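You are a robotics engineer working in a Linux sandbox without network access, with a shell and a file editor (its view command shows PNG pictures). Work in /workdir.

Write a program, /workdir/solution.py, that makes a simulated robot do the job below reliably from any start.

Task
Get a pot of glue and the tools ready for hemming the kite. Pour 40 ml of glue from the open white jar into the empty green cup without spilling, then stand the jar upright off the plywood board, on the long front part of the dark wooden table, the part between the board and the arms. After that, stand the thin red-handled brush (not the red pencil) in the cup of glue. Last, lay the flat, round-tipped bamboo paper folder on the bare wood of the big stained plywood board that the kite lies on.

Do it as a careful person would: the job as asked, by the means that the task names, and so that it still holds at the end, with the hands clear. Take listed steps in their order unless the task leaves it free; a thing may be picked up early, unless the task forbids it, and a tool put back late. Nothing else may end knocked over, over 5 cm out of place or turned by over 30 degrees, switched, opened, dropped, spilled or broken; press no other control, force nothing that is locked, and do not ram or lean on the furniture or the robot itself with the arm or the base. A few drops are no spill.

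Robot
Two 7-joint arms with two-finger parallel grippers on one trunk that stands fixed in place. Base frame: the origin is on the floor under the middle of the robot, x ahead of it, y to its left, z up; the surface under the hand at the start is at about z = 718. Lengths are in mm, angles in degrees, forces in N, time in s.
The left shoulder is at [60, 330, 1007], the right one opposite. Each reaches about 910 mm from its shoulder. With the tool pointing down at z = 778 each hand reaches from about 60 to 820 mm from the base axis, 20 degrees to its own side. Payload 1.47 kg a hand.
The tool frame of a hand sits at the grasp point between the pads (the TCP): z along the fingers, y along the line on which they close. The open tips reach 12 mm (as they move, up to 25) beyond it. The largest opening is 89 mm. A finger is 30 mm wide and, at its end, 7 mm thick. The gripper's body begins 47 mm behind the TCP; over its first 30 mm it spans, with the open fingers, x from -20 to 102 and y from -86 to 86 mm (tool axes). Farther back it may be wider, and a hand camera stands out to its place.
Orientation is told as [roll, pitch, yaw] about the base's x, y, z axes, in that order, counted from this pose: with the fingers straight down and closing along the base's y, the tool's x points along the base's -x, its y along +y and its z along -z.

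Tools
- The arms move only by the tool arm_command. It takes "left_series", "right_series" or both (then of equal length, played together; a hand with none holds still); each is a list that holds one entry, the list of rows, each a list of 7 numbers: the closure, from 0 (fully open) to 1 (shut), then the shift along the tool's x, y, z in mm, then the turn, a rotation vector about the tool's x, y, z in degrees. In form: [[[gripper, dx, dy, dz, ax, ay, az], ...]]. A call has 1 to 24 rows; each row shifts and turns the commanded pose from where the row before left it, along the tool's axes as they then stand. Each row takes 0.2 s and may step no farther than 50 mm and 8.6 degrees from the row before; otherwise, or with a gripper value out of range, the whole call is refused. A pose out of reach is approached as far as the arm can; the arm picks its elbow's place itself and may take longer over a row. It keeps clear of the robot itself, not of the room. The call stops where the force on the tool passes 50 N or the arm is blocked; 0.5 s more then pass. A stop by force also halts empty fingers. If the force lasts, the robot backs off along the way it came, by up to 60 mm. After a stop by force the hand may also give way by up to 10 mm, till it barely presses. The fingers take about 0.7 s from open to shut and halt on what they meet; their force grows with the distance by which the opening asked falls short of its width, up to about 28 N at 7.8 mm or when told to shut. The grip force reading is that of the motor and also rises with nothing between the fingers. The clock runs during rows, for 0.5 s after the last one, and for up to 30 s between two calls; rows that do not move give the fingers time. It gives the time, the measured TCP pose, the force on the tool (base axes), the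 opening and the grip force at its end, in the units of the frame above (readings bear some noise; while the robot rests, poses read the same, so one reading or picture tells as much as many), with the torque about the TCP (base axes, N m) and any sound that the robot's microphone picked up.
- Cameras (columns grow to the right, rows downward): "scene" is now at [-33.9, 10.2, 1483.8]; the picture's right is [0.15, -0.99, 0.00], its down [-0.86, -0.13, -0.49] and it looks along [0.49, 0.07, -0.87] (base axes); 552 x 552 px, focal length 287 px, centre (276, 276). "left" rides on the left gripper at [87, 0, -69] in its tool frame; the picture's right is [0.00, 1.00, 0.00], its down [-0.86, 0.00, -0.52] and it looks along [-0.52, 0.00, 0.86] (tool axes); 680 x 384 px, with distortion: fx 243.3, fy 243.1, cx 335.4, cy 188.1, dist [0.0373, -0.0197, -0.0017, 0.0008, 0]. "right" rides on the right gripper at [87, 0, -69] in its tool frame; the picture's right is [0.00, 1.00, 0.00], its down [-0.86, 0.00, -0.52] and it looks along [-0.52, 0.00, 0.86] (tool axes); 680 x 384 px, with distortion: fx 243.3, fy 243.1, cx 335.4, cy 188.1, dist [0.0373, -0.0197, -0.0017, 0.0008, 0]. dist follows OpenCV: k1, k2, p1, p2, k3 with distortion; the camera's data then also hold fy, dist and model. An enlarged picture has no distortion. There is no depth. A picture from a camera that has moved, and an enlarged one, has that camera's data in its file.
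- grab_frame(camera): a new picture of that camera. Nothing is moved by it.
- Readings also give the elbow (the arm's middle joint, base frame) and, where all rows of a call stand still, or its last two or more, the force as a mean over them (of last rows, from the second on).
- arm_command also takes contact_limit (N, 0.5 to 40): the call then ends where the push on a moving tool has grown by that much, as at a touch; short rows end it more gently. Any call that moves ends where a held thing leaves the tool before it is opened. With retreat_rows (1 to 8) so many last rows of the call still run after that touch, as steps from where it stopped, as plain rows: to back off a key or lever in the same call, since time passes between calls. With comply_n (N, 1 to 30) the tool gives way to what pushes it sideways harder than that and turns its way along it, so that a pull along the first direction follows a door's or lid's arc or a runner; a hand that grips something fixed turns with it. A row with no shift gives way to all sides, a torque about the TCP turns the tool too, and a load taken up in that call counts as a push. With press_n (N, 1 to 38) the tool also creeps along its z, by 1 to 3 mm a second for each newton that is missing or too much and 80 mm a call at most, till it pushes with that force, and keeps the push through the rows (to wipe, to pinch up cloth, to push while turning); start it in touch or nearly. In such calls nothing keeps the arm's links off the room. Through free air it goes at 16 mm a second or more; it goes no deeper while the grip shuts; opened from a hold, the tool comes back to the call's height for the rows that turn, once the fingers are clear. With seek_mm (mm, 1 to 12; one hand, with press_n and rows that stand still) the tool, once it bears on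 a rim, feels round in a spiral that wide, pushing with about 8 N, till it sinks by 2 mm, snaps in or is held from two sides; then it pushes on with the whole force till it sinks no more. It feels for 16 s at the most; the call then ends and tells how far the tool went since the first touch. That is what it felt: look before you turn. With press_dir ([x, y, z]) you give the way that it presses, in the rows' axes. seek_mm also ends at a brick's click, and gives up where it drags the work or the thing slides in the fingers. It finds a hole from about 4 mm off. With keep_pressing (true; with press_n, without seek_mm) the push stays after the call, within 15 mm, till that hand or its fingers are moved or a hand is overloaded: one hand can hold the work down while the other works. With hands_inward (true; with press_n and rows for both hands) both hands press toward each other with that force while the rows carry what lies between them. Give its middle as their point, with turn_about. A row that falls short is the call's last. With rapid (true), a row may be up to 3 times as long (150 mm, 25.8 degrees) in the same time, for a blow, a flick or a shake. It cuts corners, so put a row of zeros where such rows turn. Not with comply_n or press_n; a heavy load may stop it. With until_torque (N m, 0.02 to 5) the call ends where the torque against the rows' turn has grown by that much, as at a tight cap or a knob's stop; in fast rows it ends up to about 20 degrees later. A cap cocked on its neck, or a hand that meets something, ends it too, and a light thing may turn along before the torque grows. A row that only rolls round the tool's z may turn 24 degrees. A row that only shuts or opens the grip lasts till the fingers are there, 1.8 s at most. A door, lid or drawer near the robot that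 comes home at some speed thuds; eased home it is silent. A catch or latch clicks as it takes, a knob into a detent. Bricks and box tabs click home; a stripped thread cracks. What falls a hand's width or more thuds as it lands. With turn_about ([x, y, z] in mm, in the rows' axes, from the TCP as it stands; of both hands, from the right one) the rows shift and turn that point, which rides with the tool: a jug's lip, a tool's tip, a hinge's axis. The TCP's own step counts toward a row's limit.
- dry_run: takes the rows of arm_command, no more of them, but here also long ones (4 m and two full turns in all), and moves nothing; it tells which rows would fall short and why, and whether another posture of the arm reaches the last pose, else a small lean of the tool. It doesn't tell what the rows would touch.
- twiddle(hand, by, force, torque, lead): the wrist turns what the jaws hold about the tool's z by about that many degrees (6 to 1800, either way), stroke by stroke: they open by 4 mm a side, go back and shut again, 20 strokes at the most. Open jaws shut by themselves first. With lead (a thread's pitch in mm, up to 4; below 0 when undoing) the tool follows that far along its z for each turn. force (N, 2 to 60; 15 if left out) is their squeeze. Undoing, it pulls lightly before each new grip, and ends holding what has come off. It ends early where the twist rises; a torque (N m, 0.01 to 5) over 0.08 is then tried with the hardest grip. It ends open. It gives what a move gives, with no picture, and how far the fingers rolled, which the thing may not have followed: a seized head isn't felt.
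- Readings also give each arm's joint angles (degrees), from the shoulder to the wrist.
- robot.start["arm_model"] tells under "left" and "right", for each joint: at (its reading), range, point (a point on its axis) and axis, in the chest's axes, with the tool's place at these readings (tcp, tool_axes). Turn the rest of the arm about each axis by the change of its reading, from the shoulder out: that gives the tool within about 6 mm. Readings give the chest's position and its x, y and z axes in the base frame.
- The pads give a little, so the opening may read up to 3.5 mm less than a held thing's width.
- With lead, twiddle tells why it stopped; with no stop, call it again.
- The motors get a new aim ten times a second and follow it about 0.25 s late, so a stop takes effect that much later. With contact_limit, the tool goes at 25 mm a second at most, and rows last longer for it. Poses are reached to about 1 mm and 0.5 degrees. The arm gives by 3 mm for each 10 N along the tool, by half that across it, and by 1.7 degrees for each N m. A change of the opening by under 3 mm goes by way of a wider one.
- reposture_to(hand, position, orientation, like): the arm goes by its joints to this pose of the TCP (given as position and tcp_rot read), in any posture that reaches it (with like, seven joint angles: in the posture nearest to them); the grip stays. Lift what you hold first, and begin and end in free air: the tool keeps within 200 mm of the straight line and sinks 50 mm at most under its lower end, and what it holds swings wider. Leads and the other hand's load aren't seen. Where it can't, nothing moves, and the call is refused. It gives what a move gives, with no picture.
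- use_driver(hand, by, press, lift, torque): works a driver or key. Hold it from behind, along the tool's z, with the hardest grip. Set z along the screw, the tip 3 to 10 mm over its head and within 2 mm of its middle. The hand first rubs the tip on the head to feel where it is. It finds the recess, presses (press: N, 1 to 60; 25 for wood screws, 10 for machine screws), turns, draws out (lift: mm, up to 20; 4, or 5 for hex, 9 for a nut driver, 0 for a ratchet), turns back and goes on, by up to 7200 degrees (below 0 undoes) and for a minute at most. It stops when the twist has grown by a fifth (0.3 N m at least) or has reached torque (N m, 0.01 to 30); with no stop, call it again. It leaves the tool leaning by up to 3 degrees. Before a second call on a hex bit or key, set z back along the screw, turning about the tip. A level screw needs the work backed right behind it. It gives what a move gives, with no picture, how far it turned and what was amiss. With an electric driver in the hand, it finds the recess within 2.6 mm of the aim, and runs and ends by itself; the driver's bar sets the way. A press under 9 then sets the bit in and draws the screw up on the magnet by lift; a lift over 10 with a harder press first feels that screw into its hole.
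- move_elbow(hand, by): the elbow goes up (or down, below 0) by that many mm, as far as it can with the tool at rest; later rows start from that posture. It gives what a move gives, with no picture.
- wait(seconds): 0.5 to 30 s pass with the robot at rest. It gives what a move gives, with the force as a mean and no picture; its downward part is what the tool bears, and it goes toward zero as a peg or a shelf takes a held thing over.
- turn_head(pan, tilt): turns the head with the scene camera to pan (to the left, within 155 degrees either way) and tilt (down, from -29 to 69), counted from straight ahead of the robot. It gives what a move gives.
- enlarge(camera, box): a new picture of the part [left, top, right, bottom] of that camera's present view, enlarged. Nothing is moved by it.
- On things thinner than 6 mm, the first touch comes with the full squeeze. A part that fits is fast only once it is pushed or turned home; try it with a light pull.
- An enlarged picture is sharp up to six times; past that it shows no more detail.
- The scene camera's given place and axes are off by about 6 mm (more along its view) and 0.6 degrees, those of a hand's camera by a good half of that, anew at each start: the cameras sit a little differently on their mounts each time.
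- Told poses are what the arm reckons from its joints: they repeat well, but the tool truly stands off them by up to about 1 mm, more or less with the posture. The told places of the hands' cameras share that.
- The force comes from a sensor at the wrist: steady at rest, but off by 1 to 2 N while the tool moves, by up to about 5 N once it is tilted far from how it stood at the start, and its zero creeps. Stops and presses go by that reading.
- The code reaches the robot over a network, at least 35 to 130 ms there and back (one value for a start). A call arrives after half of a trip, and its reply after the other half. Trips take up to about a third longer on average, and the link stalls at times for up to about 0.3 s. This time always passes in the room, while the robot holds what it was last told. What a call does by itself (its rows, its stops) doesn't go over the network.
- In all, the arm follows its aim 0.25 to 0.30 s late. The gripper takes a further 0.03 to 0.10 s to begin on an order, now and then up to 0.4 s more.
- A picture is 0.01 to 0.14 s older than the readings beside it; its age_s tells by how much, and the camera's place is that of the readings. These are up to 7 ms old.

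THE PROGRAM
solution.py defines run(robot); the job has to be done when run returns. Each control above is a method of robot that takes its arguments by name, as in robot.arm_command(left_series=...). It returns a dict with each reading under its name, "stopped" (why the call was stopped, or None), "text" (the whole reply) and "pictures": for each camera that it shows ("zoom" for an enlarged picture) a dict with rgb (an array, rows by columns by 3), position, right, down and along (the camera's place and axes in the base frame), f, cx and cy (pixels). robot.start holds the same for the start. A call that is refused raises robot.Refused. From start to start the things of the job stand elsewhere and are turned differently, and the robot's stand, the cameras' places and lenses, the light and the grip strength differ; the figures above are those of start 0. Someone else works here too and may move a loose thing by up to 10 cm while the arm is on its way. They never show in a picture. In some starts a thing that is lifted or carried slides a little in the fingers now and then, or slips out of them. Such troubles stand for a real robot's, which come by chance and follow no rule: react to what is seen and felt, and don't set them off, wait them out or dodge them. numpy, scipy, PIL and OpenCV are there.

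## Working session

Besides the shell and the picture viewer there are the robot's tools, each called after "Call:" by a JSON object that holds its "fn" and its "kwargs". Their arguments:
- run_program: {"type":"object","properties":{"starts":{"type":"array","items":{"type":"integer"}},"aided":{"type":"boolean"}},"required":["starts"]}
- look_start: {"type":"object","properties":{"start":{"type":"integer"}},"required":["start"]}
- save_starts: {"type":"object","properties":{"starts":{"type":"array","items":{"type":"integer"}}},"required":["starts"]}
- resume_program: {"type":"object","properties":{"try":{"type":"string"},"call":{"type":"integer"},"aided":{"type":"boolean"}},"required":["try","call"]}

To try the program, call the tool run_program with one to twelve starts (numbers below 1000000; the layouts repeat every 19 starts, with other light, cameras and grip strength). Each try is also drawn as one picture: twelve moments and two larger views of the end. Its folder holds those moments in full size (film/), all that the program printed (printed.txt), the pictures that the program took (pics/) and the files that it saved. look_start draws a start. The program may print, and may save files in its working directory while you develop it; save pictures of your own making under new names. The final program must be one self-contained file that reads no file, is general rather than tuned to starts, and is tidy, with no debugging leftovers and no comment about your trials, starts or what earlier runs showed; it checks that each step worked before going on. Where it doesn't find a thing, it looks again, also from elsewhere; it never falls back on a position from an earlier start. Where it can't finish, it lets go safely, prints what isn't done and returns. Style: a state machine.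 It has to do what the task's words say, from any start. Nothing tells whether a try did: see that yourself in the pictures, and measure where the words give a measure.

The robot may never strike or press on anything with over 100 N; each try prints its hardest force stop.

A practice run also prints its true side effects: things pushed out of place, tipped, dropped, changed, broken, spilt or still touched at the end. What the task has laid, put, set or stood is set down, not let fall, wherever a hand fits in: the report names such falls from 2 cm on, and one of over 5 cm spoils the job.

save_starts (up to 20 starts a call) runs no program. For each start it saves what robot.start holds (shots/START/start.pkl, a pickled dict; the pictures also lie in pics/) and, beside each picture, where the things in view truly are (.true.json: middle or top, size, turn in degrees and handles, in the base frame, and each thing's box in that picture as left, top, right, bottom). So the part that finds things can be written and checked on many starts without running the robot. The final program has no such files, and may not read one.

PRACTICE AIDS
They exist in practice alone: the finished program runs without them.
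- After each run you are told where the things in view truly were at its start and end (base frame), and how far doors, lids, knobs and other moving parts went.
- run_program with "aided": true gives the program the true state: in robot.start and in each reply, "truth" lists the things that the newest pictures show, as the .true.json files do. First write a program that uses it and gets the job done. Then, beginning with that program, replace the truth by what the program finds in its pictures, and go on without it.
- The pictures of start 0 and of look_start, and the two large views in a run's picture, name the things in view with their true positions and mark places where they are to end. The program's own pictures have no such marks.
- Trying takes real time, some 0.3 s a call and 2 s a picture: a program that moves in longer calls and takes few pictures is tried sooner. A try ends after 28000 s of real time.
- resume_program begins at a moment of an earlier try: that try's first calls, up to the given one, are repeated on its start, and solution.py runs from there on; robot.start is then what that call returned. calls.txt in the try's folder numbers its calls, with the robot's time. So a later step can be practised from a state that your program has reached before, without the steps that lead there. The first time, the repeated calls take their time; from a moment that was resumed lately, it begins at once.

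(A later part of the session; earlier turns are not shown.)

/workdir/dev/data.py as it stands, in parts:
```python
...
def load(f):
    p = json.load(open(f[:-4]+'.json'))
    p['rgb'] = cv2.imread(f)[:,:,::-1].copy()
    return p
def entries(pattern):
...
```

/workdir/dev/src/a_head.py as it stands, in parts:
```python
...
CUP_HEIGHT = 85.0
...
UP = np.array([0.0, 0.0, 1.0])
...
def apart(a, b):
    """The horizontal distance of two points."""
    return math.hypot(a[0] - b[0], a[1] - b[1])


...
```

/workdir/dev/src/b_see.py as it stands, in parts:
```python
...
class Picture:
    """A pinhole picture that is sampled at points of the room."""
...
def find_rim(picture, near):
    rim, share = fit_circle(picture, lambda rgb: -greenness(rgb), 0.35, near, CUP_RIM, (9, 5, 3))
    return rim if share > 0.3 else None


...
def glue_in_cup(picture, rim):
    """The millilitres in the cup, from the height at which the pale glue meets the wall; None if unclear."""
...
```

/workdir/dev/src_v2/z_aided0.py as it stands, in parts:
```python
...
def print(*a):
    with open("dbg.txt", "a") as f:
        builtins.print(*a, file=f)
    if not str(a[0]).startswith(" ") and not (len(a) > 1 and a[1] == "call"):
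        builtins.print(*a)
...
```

View /workdir/pics/m.png

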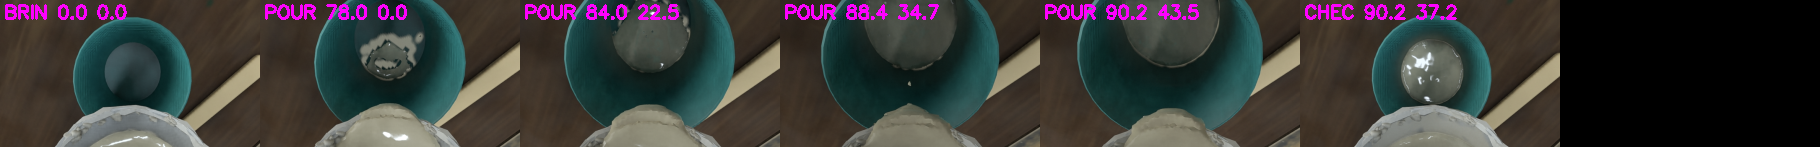

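```bash
cd /workdir; cat > dev/s5.py <<'E'
import sys; sys.path.insert(0,'/workdir/dev')
from data import *
exec(''.join(open('/workdir/dev/src/'+n+'.py').read() for n in ('a_head','b_see','c_arm','d_plan')))
R={}
for e in entries(sys.argv[1]):
    r=R.setdefault(e['run'],dict(pour=[],rest=[],head=[],hand=[]))
    if 'tag' in e and e['tag'][:4]=='POUR': r['pour']=[e['tag'].split()[-1]]
    if 'tag' in e and e['tag'][:4]=='CHEC': r['rest'].append(e['tag'].split()[-1])
    if e['done'] in (1,2) and any(f[0]=='cup' and f[2] for f in e.get('finds',[])) and (e['camera']!='scene' or e['k']>1):
        P=Picture(load(e['file'])); at=np.array([f[2] for f in e['finds'] if f[0]=='cup' and f[2]][0])
        rim=find_rim(P,at+CUP_HEIGHT*UP)
        if rim is None: continue
        g=glue_in_cup(P,rim); d=P.position-rim
        if g is not None: r['head' if e['camera']=='scene' else 'hand'].append(f"{g:.0f}"+('' if e['camera']=='scene' else f"@{math.degrees(math.atan2(apart(P.position,rim),d[2])):.0f}"))
for k,r in R.items(): print(k,*[f"{a}={','.join(b)}" for a,b in r.items()])
E
python3 dev/s5.py '01[3-6]*'
```

```text
013_start0 pour=41.7 rest=39.1 head= hand=
013_start3 pour=45.2 rest=43.8 head= hand=
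014_start14 pour=47.2 rest=29.5,33.6,40.6 head=39,39,44 hand=37@30
014_start15 pour=43.7 rest=40.8 head=42,42,45 hand=44@44,43@41,45@31
014_start25 pour=36.2 rest=34.9,36.2,83.5 head=85,79,82,79,82,79,82,79,82,78,82,79,82,78,82,78,82,78,82,78,82,78,82,79,82,79,82,80,82,79,82 hand=
014_start3 pour=43.3 rest=39.4 head=47,47 hand=37@32
014_start30 pour=41.3 rest=42.1 head=42,42,46 hand=33@33
014_start36 pour=45.3 rest=31.1,40.5 head=38,38,44 hand=25@12,22@35
015_start0 pour=34.7 rest=38.1 head=42,42,42,42,47 hand=42@40,42@38,45@27,42@37,45@30
015_start2 pour=44.7 rest=39.1 head=41,45 hand=40@35
015_start25 pour=43.9 rest=46.3 head=50,50,50 hand=50@41,49@43
015_start3 pour=43.6 rest=43.2 head=45,43,44 hand=48@35
016_start0 pour=46.4 rest=40.9 head=44,44,47 hand=44@34
016_start25 pour=40.4 rest=41.1 head=40 hand=44@43,45@24,44@45,44@24
016_start3 pour=43.5 rest=37.2 head=45,45,45,47 hand=33@34
```

```bash
cd /workdir; cat dev/src/z_exp1.py; grep -l "weigh\|force" runs/00[2-9]*/printed.txt runs/01[1-3]*/printed.txt runs/01[1-3]*/dbg.txt 2>/dev/null | tr '\n' ' '; python3 -c "
import json
l=json.load(open('runs/016_start3/log.json'))
e=[e for e in l if e.get('tag','').startswith('CHEC')][0]; print(e['truth']['cup'],e['truth']['jar'])"; grep -h -i "weigh" runs/*/printed.txt runs/*/dbg.txt | head -20 | cut -c1-200
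```

```text
def dose(self, cup, heading):
    arm = self.arm
    def pose(t): return pour_pose(self.hold, cup, heading, t)
    def look(tag):
        arm.look(circle(cup.at + CUP_HEIGHT * UP, 48, np.arange(8) * math.pi / 4))
        LOG[-1]["tag"] = tag
    def wait(s):
        r = self.link.call("wait", seconds=s)
        return r[arm.name + "_mean force"]
    print("  W0", wait(4), wait(4))
    look("empty")
    for tilt in (85, 90, 93):
        arm.move(pose(70), pose(78), step=20, turn=4)
        arm.move(pose(tilt), step=20, turn=1.5)
        wait(3)
        look(f"at {tilt}")
        self.see_jar_in_hand()
        arm.move(pose(80), pose(70), pose(62), step=20, turn=4)
        F = []
        for k in range(5):
            look(f"after {tilt} {k}")
            F.append(wait(1.7))
        look(f"after {tilt} 5")
        print("  W", tilt, F, wait(4), "t", self.link.readings["time"])
    self.see_jar_in_hand()
Job.dose = dose
def set_jar_down(self, f=Job.set_jar_down):
    f(self)
    arm = self.arm
    cup = self.things["cup"]
    h = arm.bearing(cup.at)
    for dip, dist in ((70, 260), (62, 190), (45, 190)):
        arm.move(arm.viewing_pose(cup.at + 20 * UP, h, dip, dist + 60))
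        arm.look(circle(cup.at + CUP_HEIGHT * UP, 48, np.arange(8) * math.pi / 4))
        LOG[-1]["tag"] = f"view {dip}"
    json.dump(LOG, open("log.json", "w"))
    return State.DONE
Job.set_jar_down = set_jar_down
Job.TRIES = 2
runs/002_start0/printed.txt runs/006_start0/printed.txt runs/012_start0/dbg.txt runs/012_start10/dbg.txt runs/012_start21/dbg.txt runs/012_start3/dbg.txt runs/013_start0/dbg.txt runs/013_start3/dbg.txt {'name': 'rinse cup', 'centre': [417.0, 80.0, 761.0], 'size': [78.0, 76.0, 85.0], 'yaw': 58.0, 'tilt': 0, 'foot_top_z': [718.0, 803.0]} {'name': 'glue jar', 'centre': [446.0, 36.0, 855.0], 'size': [68.0, 67.0, 92.0], 'yaw': -169.0, 'tilt': 61, 'foot_top_z': [791.0, 919.0]}
```

```bash
cd /workdir; grep -h "  W" runs/*/printed.txt runs/*/dbg.txt | head -20 | cut -c1-330; grep -l "  W" runs/*/printed.txt runs/*/dbg.txt
```

```text
  W0 [0.09, 0.05, -1.57] [0.07, 0.06, -1.56]
  W 85 [[0.23, 0.14, -1.61], [0.23, 0.11, -1.61], [0.21, 0.11, -1.61], [0.19, 0.14, -1.58], [0.17, 0.08, -1.63]] [0.15, 0.08, -1.59] t 62.3
  W 90 [[0.23, -0.06, -1.45], [0.29, -0.02, -1.48], [0.24, -0.05, -1.49], [0.21, -0.07, -1.45], [0.24, -0.03, -1.41]] [0.16, -0.01, -1.39] t 88.5
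  W 93 [[0.22, 0.14, -1.41], [0.2, 0.16, -1.39], [0.2, 0.14, -1.41], [0.18, 0.2, -1.37], [0.18, 0.17, -1.38]] [0.2, 0.14, -1.42] t 115.1
  W0 [-0.09, -0.43, -1.62] [-0.09, -0.51, -1.56]
  W 85 [[-0.19, -0.77, -1.81], [-0.24, -0.67, -1.82], [-0.05, -0.59, -1.86], [0.0, -0.48, -2.0], [-0.06, -0.44, -2.0]] [-0.02, -0.5, -1.88] t 64.0
  W 90 [[0.11, -0.45, -1.77], [-0.07, -0.5, -1.8], [-0.04, -0.5, -1.7], [-0.11, -0.41, -1.52], [-0.11, -0.38, -1.55]] [-0.12, -0.65, -1.48] t 91.6
  W 93 [[-0.17, -0.23, -1.61], [-0.22, -0.3, -1.73], [-0.27, -0.36, -1.73], [-0.34, -0.42, -1.72], [-0.33, -0.29, -1.61]] [-0.38, -0.24, -1.66] t 119.3
  W0 [-0.29, -0.27, -1.66] [-0.39, -0.26, -1.67]
  W 85 [[-0.3, -0.23, -1.33], [-0.32, -0.25, -1.33], [-0.28, -0.24, -1.28], [-0.28, -0.22, -1.24], [-0.3, -0.24, -1.24]] [-0.35, -0.18, -1.18] t 65.2
  W 90 [[-0.49, -0.19, -1.25], [-0.44, -0.18, -1.22], [-0.44, -0.18, -1.18], [-0.46, -0.11, -1.18], [-0.5, -0.09, -1.18]] [-0.52, -0.09, -1.19] t 92.5
  W 93 [[-0.38, -0.02, -1.11], [-0.34, 0.0, -1.1], [-0.37, 0.07, -1.12], [-0.31, 0.1, -1.14], [-0.27, 0.1, -1.13]] [-0.34, 0.07, -1.17] t 120.4
  W0 [0.6, 0.37, -2.01] [0.59, 0.42, -2.0]
  W 85 [[0.64, 0.13, -1.5], [0.69, 0.22, -1.56], [0.61, 0.28, -1.61], [0.5, 0.22, -1.67], [0.55, 0.13, -1.69]] [0.61, 0.12, -1.67] t 63.8
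  W 90 [[0.78, 0.01, -1.6], [0.66, 0.06, -1.65], [0.7, 0.05, -1.7], [0.7, 0.02, -1.69], [0.69, -0.06, -1.7]] [0.62, 0.02, -1.67] t 90.3
  W 93 [[0.6, 0.1, -1.47], [0.67, 0.11, -1.44], [0.62, 0.13, -1.45], [0.66, 0.18, -1.43], [0.68, 0.23, -1.54]] [0.78, 0.19, -1.6] t 117.5
runs/012_start0/dbg.txt
runs/012_start10/dbg.txt
runs/012_start21/dbg.txt
runs/012_start3/dbg.txt
```

```bash
cd /workdir; ls; ls dev dev/src; cat dev/mk.sh; wc -l dev/src/*
```

```text
dev
pics
runs
shots
solution.py
start0
dev:
base.py
crop.py
cupfit.py
d1.py
data.py
e1.py
e2.py
e3.py
e4a.py
e5.py
e6.py
ed.py
ev.py
ev2.py
ev3.py
j1.py
j2.py
j3.py
k2.py
kin.py
lv.py
meas.py
mk.sh
mont.py
p1.py
p2.py
p3.py
p4.py
p5.py
p6.py
pic.py
s1.py
s2.py
s3.py
s4.py
s5.py
src
src_v1
src_v2
t1.py
t2.py
t3.py
t4.py
t5.py
t6.py
w1.py
w2.py
w3.py

dev/src:
a_head.py
b_see.py
c_arm.py
d_plan.py
e_job.py
z_aided0.py
z_exp1.py
z_fault.py
z_log.py
#!/bin/bash
cd /workdir/dev/src; F="a_head.py b_see.py c_arm.py d_plan.py e_job.py"; for x in "$@"; do F="$F $x.py"; done
python3 - $F <<'PY'
import sys
parts=[open(f).read().strip('\n') for f in sys.argv[1:]]
open('/workdir/solution.py','w').write('\n\n\n'.join(parts)+'\n')
PY
python3 -m py_compile /workdir/solution.py && wc -l /workdir/solution.py; rm -rf /workdir/__pycache__
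  198 dev/src/a_head.py
  395 dev/src/b_see.py
  288 dev/src/c_arm.py
  190 dev/src/d_plan.py
  531 dev/src/e_job.py
   70 dev/src/z_aided0.py
   40 dev/src/z_exp1.py
   57 dev/src/z_fault.py
   77 dev/src/z_log.py
 1846 total
```

```bash
cd /workdir; cat dev/src/a_head* dev/src/e_job*
```

```text
"""Pour 40 ml of glue into the cup, put the jar down, stand the brush in the cup, lay the folder on the board.

The head camera finds the things, the hand cameras confirm them from close by, and the amount
poured is read from the level of the glue in the cup.  Lengths are in mm, angles in degrees.
"""
import math
from collections import Counter, namedtuple
from enum import Enum, auto
from functools import cache
from itertools import islice, product

import cv2
import numpy as np
from scipy import ndimage
from scipy.optimize import least_squares
from scipy.spatial.transform import Rotation

TABLE_Z = 718.0
BOARD_Z = 720.0
FRONT_PART = 555.0

JAR_HEIGHT = 92.0
JAR_RADIUS = 33.5
JAR_MOUTH = 28.3
JAR_BORE = 23.7
JAR_GRIP_HEIGHT = 37.0
JAR_GRIP_DIP = 22.0

CUP_HEIGHT = 85.0
CUP_RIM = 38.3
CUP_FLOOR = 4.5
CUP_BORE_FLOOR = 29.8
CUP_BORE_TOP = 36.8

BRUSH_LENGTH = 173.0
BRUSH_HANDLE = 137.0
BRUSH_WIDTH = 7.0
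BRUSH_GRIP = 36.0
BRUSH_DEPTH = 22.5

FOLDER_LENGTH = 149.0
FOLDER_WIDTH = 22.0

GLUE_ML = 40.0
DRY_TILT, FIRST_TILT, LAST_TILT = 62.0, 78.0, 112.0
ML_PER_DEGREE = 4.5

FREE_Z = 960.0
CARRY_HEIGHT = 42.0
WORK_AREA = np.array([[195.0, -640.0, TABLE_Z], [960.0, 380.0, TABLE_Z]])

UP = np.array([0.0, 0.0, 1.0])
TOOL_DOWN = np.diag([-1.0, 1.0, -1.0])

Pose = namedtuple("Pose", "p R")
Thing = namedtuple("Thing", "at along", defaults=[None])
Hold = namedtuple("Hold", "point dip")


class Setback(Exception):
    """A step did not work out; the state machine decides what to try next."""

    tries = 1


class Lost(Setback):
    """A thing shows in no view, which uses up many of the step's tries."""

    tries = 6


class Blocked(Setback):
    """A move could not be carried out, so another route should be tried."""


class NoWay(Setback):
    """No route was found for a move."""


class BadHold(Setback):
    """A thing sits in the fingers so that it cannot be used."""


class Refusal(Blocked):
    """The robot refused a call and moved nothing."""


# ---------------------------------------------------------------- geometry

def unit(v):
    return v / np.linalg.norm(v)


def level(heading):
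    """The horizontal unit vector of a heading."""
    return np.array([math.cos(math.radians(heading)), math.sin(math.radians(heading)), 0.0])


def heading_of(v):
    return math.degrees(math.atan2(v[1], v[0]))


def wrap(angle):
    return (angle + 180.0) % 360.0 - 180.0


def at_height(point, z):
    return np.array([point[0], point[1], z])


def apart(a, b):
    """The horizontal distance of two points."""
    return math.hypot(a[0] - b[0], a[1] - b[1])


def tool_axes(heading, dip):
    """Fingers along `heading`, sunk by `dip`, closing horizontally, the camera on top."""
    ahead, s, c = level(heading), math.sin(math.radians(dip)), math.cos(math.radians(dip))
    x, z = ahead * s + UP * c, ahead * c - UP * s
    return np.column_stack([x, np.cross(z, x), z])


def facing(pose):
    """The heading that `tool_axes` would take for this pose."""
    return heading_of(np.cross(UP, pose.R[:, 1]))


def dip_of(pose):
    return math.degrees(math.atan2(-pose.R[2, 2], pose.R[2, 0]))


def in_room(pose, points):
    """Points of the tool frame in the base frame."""
    return pose.p + np.asarray(points) @ pose.R.T


def in_tool(pose, points):
    return (np.asarray(points) - pose.p) @ pose.R


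def turn_vector(R):
    return Rotation.from_matrix(R).as_rotvec()


def angle_between(Ra, Rb):
    return math.degrees(np.linalg.norm(turn_vector(Ra.T @ Rb)))


def shifted(pose, by):
    return Pose(pose.p + by, pose.R)


def backed_off(pose, distance):
    return shifted(pose, -distance * pose.R[:, 2])


def raised(pose, z):
    return Pose(at_height(pose.p, z), pose.R)


def subdivide(start, poses, step, turn):
    """The poses of a path from `start`, no two farther apart than `step` and `turn`."""
    path = []
    for goal in poses:
        spin = turn_vector(start.R.T @ goal.R)
        count = max(np.linalg.norm(goal.p - start.p) / step, math.degrees(np.linalg.norm(spin)) / turn)
        count = max(1, math.ceil(count - 0.02))
        for k in np.arange(1, count + 1) / count:
            path.append(Pose(start.p + (goal.p - start.p) * k, start.R @ Rotation.from_rotvec(spin * k).as_matrix()))
        start = goal
    return path


def around(count):
    return np.linspace(0, 2 * math.pi, count, endpoint=False)


def circle(centre, radius, angles):
    """Points of a horizontal circle; radius and angles (radians) broadcast."""
    ring = np.stack([np.cos(angles), np.sin(angles), np.zeros_like(angles)], -1)
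    return np.asarray(centre) + np.asarray(radius)[..., None] * ring


def square_around(centre, half):
    return np.array([centre - [half, half, 0], centre + [half, half, 0]])


def quarters(area):
    """Four overlapping parts of a rectangle."""
    size = area[1] - area[0]
    return [area[0] + size * [[x, y, 0], [x + 0.6, y + 0.6, 0]] for x, y in product((0, 0.4), repeat=2)]


def corners(area, height):
    """The corners of the box that stands on a rectangle of the table."""
    return np.array(list(product(area[:, 0], area[:, 1], (TABLE_Z, TABLE_Z + height))))


# ---------------------------------------------------------------- the job

class State(Enum):
    SURVEY = auto()
    TAKE_JAR = auto()
    BRING_JAR = auto()
    POUR = auto()
    CHECK_LEVEL = auto()
    SET_JAR_DOWN = auto()
    TAKE_BRUSH = auto()
    MOVE_BRUSH = auto()
    BRING_BRUSH = auto()
    STAND_BRUSH = auto()
    TAKE_FOLDER = auto()
    LAY_FOLDER = auto()
    RECOVER = auto()
    PUT_BACK = auto()
    GIVE_UP = auto()
    DONE = auto()


Step = namedtuple("Step", "words take carry release")
STEPS = {
    "glue": Step("pour the glue into the cup", State.TAKE_JAR, State.BRING_JAR, State.SET_JAR_DOWN),
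    "jar": Step("stand the jar on the table", State.TAKE_JAR, State.SET_JAR_DOWN, State.SET_JAR_DOWN),
    "brush": Step("stand the brush in the cup", State.TAKE_BRUSH, State.BRING_BRUSH, State.PUT_BACK),
    "folder": Step("lay the folder on the board", State.TAKE_FOLDER, State.LAY_FOLDER, State.PUT_BACK),
}

Grip = namedtuple("Grip", "opening width slack")
GRIPS = {"jar": Grip(Arm.FULL_OPENING, 62, 12), "brush": Grip(38, BRUSH_WIDTH, 4.5), "folder": Grip(50, FOLDER_WIDTH, 6)}


class Job:
    """The state machine: each state is a method that returns the next state."""

    TRIES, TRIES_PER_HOLD = 16, 4

    def __init__(self, robot):
        self.link = Link(robot)
        self.head = Head(self.link)
        self.arms = [Arm(self.link, "right"), Arm(self.link, "left")]
        self.state = State.SURVEY
        self.done = dict.fromkeys(STEPS, False)
        self.tries, self.blocks = Counter(), Counter()
        self.things, self.surfaces = {}, None
        self.held = self.hold = self.grasp = self.grasp_posture = self.lens_error = None
        self.recoveries = 0
        self.heading, self.tilt, self.glue = 0.0, 0.0, 0.0
        self.lean = level(0)

    @property
    def step(self):
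        return next((name for name in STEPS if not self.done[name]), None)

    def perform(self, state):
        return getattr(self, state.name.lower())()

    def run(self):
        while self.state is not State.DONE:
            if self.tries[self.step] > self.TRIES:
                self.state = State.GIVE_UP
            try:
                self.state = self.perform(self.state)
            except Setback as setback:
                print(f"{self.state.name}: {setback}")
                self.tries[self.step] += setback.tries
                has_slipped = self.held is not None and not self.is_holding(self.held)
                self.blocks[self.state] += isinstance(setback, Blocked) and not has_slipped
                self.state = STEPS[self.step].release if isinstance(setback, BadHold) else State.RECOVER

    # ---- looking

    def glimpse(self, name, overview):
        """Find a thing in the overview and then in a closer picture from the head; or None."""
        rough = FINDERS[name](overview, WORK_AREA)
        if rough is None:
            return None
        area = square_around(rough.at, 130)
        return FINDERS[name](self.head.look(corners(area, 100)), area)

    def other_views(self):
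        """Pictures of the work area part by part: from the head, then from a free hand above it."""
        for area in quarters(WORK_AREA):
            yield self.head.look(corners(area, 100)), area
        for area, arm in product(quarters(WORK_AREA), self.arms):
            middle = area.mean(0)
            pose = arm.viewing_pose(middle, arm.bearing(middle), 70, 400)
            if not (self.held and arm is self.arm) and arm.posture(pose) is not None:
                arm.swing_to(pose, arm.posture(pose))
                picture = arm.look(corners(area, 100))
                arm.park()
                yield picture, area

    def locate(self, name, overview):
        findings = (FINDERS[name](picture, area) for picture, area in self.other_views())
        thing = self.glimpse(name, overview) or next(filter(None, findings), None)
        if thing is None:
            raise Lost(f"the {name} was not found")
        self.things[name] = thing
        return thing

    def confirm(self, name, reach, others=()):
        """Find a thing again with the hand's camera, and the others too where they show."""
        area = square_around(self.things[name].at, reach + 100)
        picture = self.arm.look(corners(area, 100))
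        seen = FINDERS[name](picture, area)
        if seen is None:
            raise Blocked(f"the {name} does not show where it was")
        if apart(seen.at, self.things[name].at) > reach:
            raise Setback(f"the {name} has moved")
        self.things[name] = seen
        for other in others:
            near = FINDERS[other](picture, square_around(self.things[other].at, 35))
            self.things[other] = near or self.things[other]
        return seen

    def align_head(self, cup):
        """Correct the head camera's place by the cup, which the hand has just seen from close by."""
        area = square_around(cup.at, 70)
        seen = find_cup(self.head.look(corners(area, 100)), area)
        if seen and apart(seen.at, cup.at) < 40:
            self.head.correction += cup.at - seen.at

    def survey(self):
        """Look over the table with the arms out of the way, check what is done and choose what comes next."""
        for arm in self.arms:
            arm.park()
        self.head.aim(WORK_AREA.mean(0))
        overview = self.head.look(corners(WORK_AREA, 100))
        self.surfaces = Surfaces(overview)
        cup, jar = self.locate("cup", overview), self.locate("jar", overview)
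        self.done["jar"] = self.done["jar"] and self.surfaces.is_on_table(jar)
        if self.done["glue"]:
            self.done["brush"] = is_brush_in_cup(self.head.look(corners(square_around(cup.at, 60), 150)), cup)
        if self.step == "brush":
            self.locate("brush", overview)
        if self.step in ("folder", None):
            folder = self.locate("folder", overview)
            self.done["folder"] = self.done["folder"] and self.surfaces.is_on_board(folder)
        else:
            self.things["folder"] = self.glimpse("folder", overview)
        if self.step is None:
            print(f"All done; the cup holds about {self.glue:.0f} ml of glue.")
            return State.DONE
        self.tries[self.step] += 1
        return STEPS[self.step].take

    # ---- choosing a way

    def columns(self, with_jar=True):
        """What stands up from the table, as upright columns; the cup comes first."""
        cup, jar = self.things["cup"].at, self.things["jar"].at
        columns = [(*cup[:2], CUP_RIM, TABLE_Z + CUP_HEIGHT)] + self.surfaces.columns()
        if with_jar:
            columns.append((*jar[:2], JAR_RADIUS, BOARD_Z + JAR_HEIGHT))
        if self.done["brush"]:
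            columns += [(*(cup + out * self.lean)[:2], 0.3 * out, TABLE_Z + 50 + 1.25 * out) for out in (40, 60, 80)]
        return columns

    def pick(self, routes, from_here):
        """The best route, or a later one if moves of this state were blocked before; or None."""
        usable = (found for found in routes if found and (not from_here or found.arm.can_follow(found.poses)))
        best = list(islice(usable, 1 + self.blocks[self.state]))
        return best[self.blocks[self.state] % len(best)] if best else None

    def choose(self, routes, from_here=True):
        found = self.pick(routes, from_here)
        if found is None:
            raise NoWay("no way was found")
        return found

    # ---- taking and holding

    def is_holding(self, name):
        return self.arm.closure == 1 and abs(self.arm.opening - GRIPS[name].width) < GRIPS[name].slack

    def check_hold(self):
        if not self.is_holding(self.held):
            raise Setback(f"the {self.held} has left the fingers")

    def grip(self, name):
        self.arm.set_opening(0)
        if not self.is_holding(name):
            raise Setback(f"the fingers did not close on the {name}")
        self.grasp, self.grasp_posture, self.recoveries = self.arm.pose, self.arm.joints, 0

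    def lift(self, name):
        self.held = name
        self.arm.move(shifted(self.grasp, 15 * UP), step=5)
        self.check_hold()
        self.arm.move(shifted(self.grasp, CARRY_HEIGHT * UP), step=15)
        self.check_hold()

    def let_go(self):
        self.arm.set_opening(GRIPS[self.held].opening)
        self.held = None

    def plan_from_above(self, name, approaches, onward):
        """Bring an open hand over the thing and plan the grasp from what that hand sees."""
        def routes(arms, postures):
            return take_routes(arms, postures, approaches, GRIPS[name].opening, self.columns(name != "jar"), onward)

        for _ in range(2):
            found = self.choose(routes(self.arms, [None, None]), from_here=False)
            if found.arm is not self.arm:
                self.arm.park()
            self.arm = found.arm
            self.arm.swing_to(found.poses[0], found.first_posture)
            self.arm.set_opening(GRIPS[name].opening)
            self.confirm(name, 120, [other for other in ("cup", "jar") if other != name])
            found = self.pick(routes([self.arm], [self.arm.joints]), from_here=True)
            if found:
                return found.poses
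        raise Blocked(f"the {name} cannot be reached")

    def close_in(self, name, approaches, onward):
        """Come near the thing in stages, making sure at each that it is still there; give the grasp."""
        lookout, *stages, grasp = self.plan_from_above(name, approaches, onward)
        planned = seen = self.things[name]
        self.arm.move(lookout, shifted(stages[0], 30 * UP))
        for stage in stages:
            self.arm.move(shifted(stage, seen.at - planned.at), step=15, contact_limit=4)
            seen = self.confirm(name, 14)
            agreement = 1.0 if name == "jar" else seen.along @ planned.along
            if (abs(agreement) if name == "folder" else agreement) < 0.97:
                raise Setback(f"the {name} has turned")
        return shifted(grasp, seen.at - planned.at)

    def pick_up_flat(self, name, approaches, onward):
        """Feel for the surface beside a flat thing, pinch it and lift it a little."""
        opening, width, _ = GRIPS[name]
        grasp = self.close_in(name, lambda arm: approaches(arm, self.things[name], opening), onward)
        self.arm.move(shifted(grasp, 15 * UP), step=15)
        self.arm.touch_down(grasp.p[2], 7)
        self.arm.move(shifted(self.arm.pose, (finger_reach(width) - finger_reach(opening) + 1.2) * UP))
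        self.grip(name)
        self.lift(name)

    def take_to_board(self, name):
        """Pick up a flat thing so that it can be laid on the board."""
        places = self.surfaces.places_on_board()
        self.pick_up_flat(name, middle_approaches, lambda arm, posture, lifted: board_routes(
            arm, posture, lifted, middle_hold(lifted, self.things[name]), places, self.columns()))
        self.hold = middle_hold(self.arm.pose, self.things[name])

    def lay_on_board(self):
        arm = self.arm
        routes = board_routes(arm, arm.joints, arm.pose, self.hold, self.surfaces.places_on_board(), self.columns())
        *way, down, _ = self.choose(routes).poses
        arm.move(*way, shifted(down, 14 * UP), step=25, turn=7)
        self.check_hold()
        arm.touch_down(down.p[2], 8)
        self.check_hold()
        arm.move(shifted(arm.pose, 0.7 * UP))
        self.let_go()
        arm.rise(back=30)

    # ---- the glue

    def see_jar(self):
        """How the jar sits in the fingers, allowing for the camera's error; or None."""
        pose = self.arm.pose
        picture = self.arm.look(in_room(pose, list(product((25, 65), (-42, 42), (-55, 25)))))
        return find_held_jar(picture, Pose(in_room(pose, self.lens_error), pose.R))

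    def follow_jar(self):
        """Make sure that the jar is held and follow it if it has slid or turned; tell whether its mouth showed."""
        self.check_hold()
        hold = self.see_jar()
        if hold and np.linalg.norm(hold.point - self.hold.point) > 5.5:
            self.tilt -= 2 + max(0.0, hold.dip - self.hold.dip)
            self.hold = hold
        return hold is not None

    def watch_jar(self):
        """Make sure that the jar is held well enough for pouring."""
        if not self.follow_jar() or np.linalg.norm(self.hold.point - JAR_HOLD.point) > 12:
            raise BadHold("the jar has slid in the fingers")

    def pour_routes(self, arm, posture, start):
        return pour_routes(arm, posture, start, self.hold, self.things["cup"], self.columns(with_jar=False))

    def take_jar(self):
        self.hold, self.lens_error = JAR_HOLD, np.zeros(3)
        grasp = self.close_in("jar", lambda arm: jar_approaches(arm, self.things["jar"]), self.pour_routes)
        self.arm.move(grasp, step=10, contact_limit=4)
        self.grip("jar")
        seen = self.see_jar()
        if seen is None or np.linalg.norm(seen.point - JAR_HOLD.point) > 15:
            raise Setback("the jar does not stand in the middle of the fingers")
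        self.lens_error = seen.point - JAR_HOLD.point
        self.lift("jar")
        return STEPS[self.step].carry

    def tilt_jar(self, *tilts, turn, higher=0.0):
        poses = [pour_pose(self.hold, self.things["cup"], self.heading, tilt, higher) for tilt in tilts]
        self.arm.move(*poses, step=20, turn=turn)

    def read_level(self):
        """Measure the glue in the cup, which must still stand under the jar; tell whether the level showed."""
        expected = self.things["cup"].at + CUP_HEIGHT * UP
        picture = self.arm.look(circle(expected, CUP_RIM + 10, around(12)))
        rim = find_rim(picture, expected)
        if rim is None or apart(rim, expected) > 13:
            raise Setback("the cup is not where it was")
        glue = glue_in_cup(picture, rim)
        if glue is not None:
            self.glue = glue
        return glue is not None

    def bring_jar(self):
        arm = self.arm
        self.watch_jar()
        poses = self.choose(self.pour_routes(arm, arm.joints, arm.pose)).poses
        self.heading = facing(poses[-1])
        arm.move(*poses[:-len(POURING)], step=25, turn=7)
        self.watch_jar()
        self.confirm("cup", 120)
        self.tilt_jar(DRY_TILT, turn=5, higher=30)
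        self.confirm("cup", 20)
        self.tilt_jar(DRY_TILT, turn=4)
        self.watch_jar()
        self.confirm("cup", 12)
        self.read_level()
        self.tilt = max(FIRST_TILT, self.tilt) - 6
        return State.POUR if self.glue < GLUE_ML - 3 else State.CHECK_LEVEL

    def pour(self):
        """Tilt a little farther, by less as the amount is neared, and let the glue run."""
        lead_in = [tilt for tilt in (70, 80) if dip_of(self.arm.pose) - self.hold.dip + 2 < tilt < self.tilt]
        if lead_in:
            self.tilt_jar(*lead_in, turn=4)
        self.tilt += float(np.clip((GLUE_ML + 2.5 - self.glue) / ML_PER_DEGREE, 0.6, 6))
        self.tilt_jar(self.tilt, turn=1.5)
        self.link.wait(np.interp(self.tilt, [FIRST_TILT, FIRST_TILT + 10], [1.5, 4.5]))
        self.watch_jar()
        more = self.read_level() and self.glue < GLUE_ML and self.tilt < LAST_TILT
        return State.POUR if more else State.CHECK_LEVEL

    def check_level(self):
        """Stop the flow and measure the glue at rest."""
        tilt = dip_of(self.arm.pose) - self.hold.dip
        self.tilt_jar(*[back for back in (80, 70) if back < tilt], DRY_TILT, turn=4)
        self.link.wait(1.5)
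        if not self.read_level():
            raise Setback("the level of the glue does not show")
        if self.glue < GLUE_ML - 3:
            if self.tilt < LAST_TILT:
                return State.POUR
            print("The jar gives no more glue.")
            return State.GIVE_UP
        self.done["glue"] = True
        return State.SET_JAR_DOWN

    def right_jar(self):
        """Bring the jar upright with its lip staying over the same spot, so that drips follow the rest."""
        pose = self.arm.pose
        tilt = dip_of(pose) - self.hold.dip
        lip = in_room(pose, lip_of(self.hold).point)
        higher = max(0.0, lip[2] - TABLE_Z - lip_height(tilt))
        spot = Thing(at_height(lip, TABLE_Z))
        if tilt > 25:
            self.arm.move(*[pour_pose(self.hold, spot, facing(pose), back, max(higher, 15 * (back < 60)))
                            for back in (80, 62, 50, 30, 0) if back < tilt - 2], step=25, turn=5)
            self.link.wait(1.5)

    def jar_down_routes(self):
        """To the table's front part once the glue is poured; till then rather back to where the jar stood.

        A jar that has turned too far in the fingers is set on the edge of its base.
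        """
        arm, columns = self.arm, self.columns(with_jar=False)
        spots = self.surfaces.places_for_jar(self.things["cup"], self.things["folder"], arm.side)
        onward = [(spot, sideways(arm, spot, angle)) for spot, angle in product(spots, (45, 30, 60, 15, 80))], 35
        back = [(self.things["jar"].at, facing(self.grasp))], 0
        for tilt, (places, room) in product((0, 12), (onward, back) if self.done["glue"] else (back, onward)):
            yield from jar_down_routes(arm, self.hold, places, columns, room, tilt)

    def set_jar_down(self):
        arm = self.arm
        self.right_jar()
        self.follow_jar()
        *way, down, _, _ = self.choose(self.jar_down_routes()).poses
        mouth, tilt = in_room(down, self.hold.point), dip_of(down) - self.hold.dip
        arm.move(*way, step=25, turn=6)
        is_known = self.follow_jar()
        down = held_pose(self.hold, mouth, facing(down), tilt)
        if is_known:
            arm.move(shifted(down, 18 * UP), step=12, turn=4)
        arm.touch_down(down.p[2], 12 if is_known else CARRY_HEIGHT)
        self.check_hold()
        self.let_go()
        self.done["jar"] = self.done["glue"]
        arm.rise(back=85)
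        return State.SURVEY

    # ---- the brush

    def brush_routes(self, arm, posture, start, hold):
        return brush_routes(arm, posture, start, hold, self.things["cup"], self.things["folder"], self.columns())

    def watch_brush(self):
        """Make sure that the brush is held and measure how; give the picture."""
        self.check_hold()
        pose = self.arm.pose
        picture = self.arm.look(in_room(pose, list(product((75, -200), (-40, 40), [BRUSH_DEPTH]))))
        hold = find_held_brush(picture, pose)
        if hold is None:
            raise BadHold("the brush does not lie well in the fingers")
        self.hold = hold
        return picture

    def take_brush(self):
        try:
            self.pick_up_flat("brush", handle_approaches,
                              lambda arm, posture, lifted: self.brush_routes(arm, posture, lifted, brush_hold(lifted)))
        except NoWay:
            return State.MOVE_BRUSH
        return State.BRING_BRUSH

    def move_brush(self):
        """Lay a brush that cannot be taken by the end of its handle where it can."""
        self.take_to_board("brush")
        self.lay_on_board()
        return State.SURVEY

    def bring_brush(self):
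        arm = self.arm
        self.watch_brush()
        poses = self.choose(self.brush_routes(arm, arm.joints, arm.pose, self.hold)).poses
        self.heading = facing(poses[-1])
        arm.move(*poses[:-5], step=25, turn=7)
        self.check_hold()
        self.align_head(self.confirm("cup", 120))
        return State.STAND_BRUSH

    def stand_brush(self):
        arm = self.arm

        def poses(stages):
            return brush_poses(self.hold, self.things["cup"], self.heading, stages)

        self.watch_brush()
        arm.move(*poses(BRUSH_TO_RIM), step=25, turn=6)
        if not is_cup_under_brush(self.watch_brush(), arm.pose):
            raise Setback("the cup is not under the brush")
        self.lean = level(self.heading)
        arm.move(*poses(BRUSH_TO_RIM[-1:] + BRUSH_TO_FLOOR), step=8, contact_limit=4)
        self.check_hold()
        self.let_go()
        arm.rise(back=70)
        return State.SURVEY

    # ---- the folder

    def take_folder(self):
        self.take_to_board("folder")
        return State.LAY_FOLDER

    def lay_folder(self):
        self.lay_on_board()
        self.done["folder"] = True
        return State.SURVEY

    # ---- when something goes wrong

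    def withdraw(self):
        """Bring the hand, with what it still holds, up into free air."""
        arm = self.arm
        if self.held and not self.is_holding(self.held):
            self.held = None
        if self.held == "jar":
            self.right_jar()
        if not self.held and arm.closure == 1 and arm.opening > 1.5:
            arm.set_opening(min(Arm.FULL_OPENING, arm.opening + 30))
        arm.rise(back=50 if not self.held and arm.pose.p[2] < FREE_Z - 50 else 0)

    def step_aside(self):
        """Carry what is held toward the arm's own side, so that the head sees the cup."""
        arm = self.arm
        goals = (shifted(arm.pose, 200 * level(arm.side * angle)) for angle in (90, 130, 50, 170))
        found = self.pick((route(arm, [goal], self.columns(self.held != "jar"), arm.joints) for goal in goals), from_here=True)
        if found and apart(arm.pose.p, self.things["cup"].at) < 200:
            arm.move(*found.poses, step=25)

    def recover(self):
        """Get clear; then start the step afresh, or go on with what is still held."""
        self.recoveries += 1
        self.withdraw()
        if not self.held:
            return State.SURVEY
        if self.recoveries > self.TRIES_PER_HOLD:
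            return STEPS[self.step].release
        if self.step in ("glue", "brush"):
            self.step_aside()
            self.locate("cup", self.head.look(corners(WORK_AREA, 100)))
        return STEPS[self.step].carry

    def put_back(self):
        """Lay the flat thing down where it was taken from and let go of it."""
        arm = self.arm
        if apart(arm.pose.p, self.grasp.p) > 10:
            self.withdraw()
            above = arm.above(self.grasp)
            routes = carry_routes(arm, arm.joints, arm.pose, [[above]], hand_spheres(arm.opening), self.columns())
            found = self.pick(routes, from_here=True)
            if found:
                arm.move(*found.poses, step=25, turn=6)
            else:
                arm.swing_to(above, self.grasp_posture)
        arm.move(shifted(self.grasp, 35 * UP), step=20)
        arm.touch_down(self.grasp.p[2], 12)
        arm.set_opening(arm.opening + 30)
        self.held = None
        return State.RECOVER

    def give_up(self):
        print("Not done: " + "; ".join(STEPS[name].words for name in STEPS if not self.done[name]))
        try:
            if self.held and self.is_holding(self.held):
                self.perform(STEPS[self.step].release)
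            self.withdraw()
        except Setback as setback:
            print(f"The hand could not be cleared: {setback}")
        return State.DONE


def run(robot):
    Job(robot).run()
```

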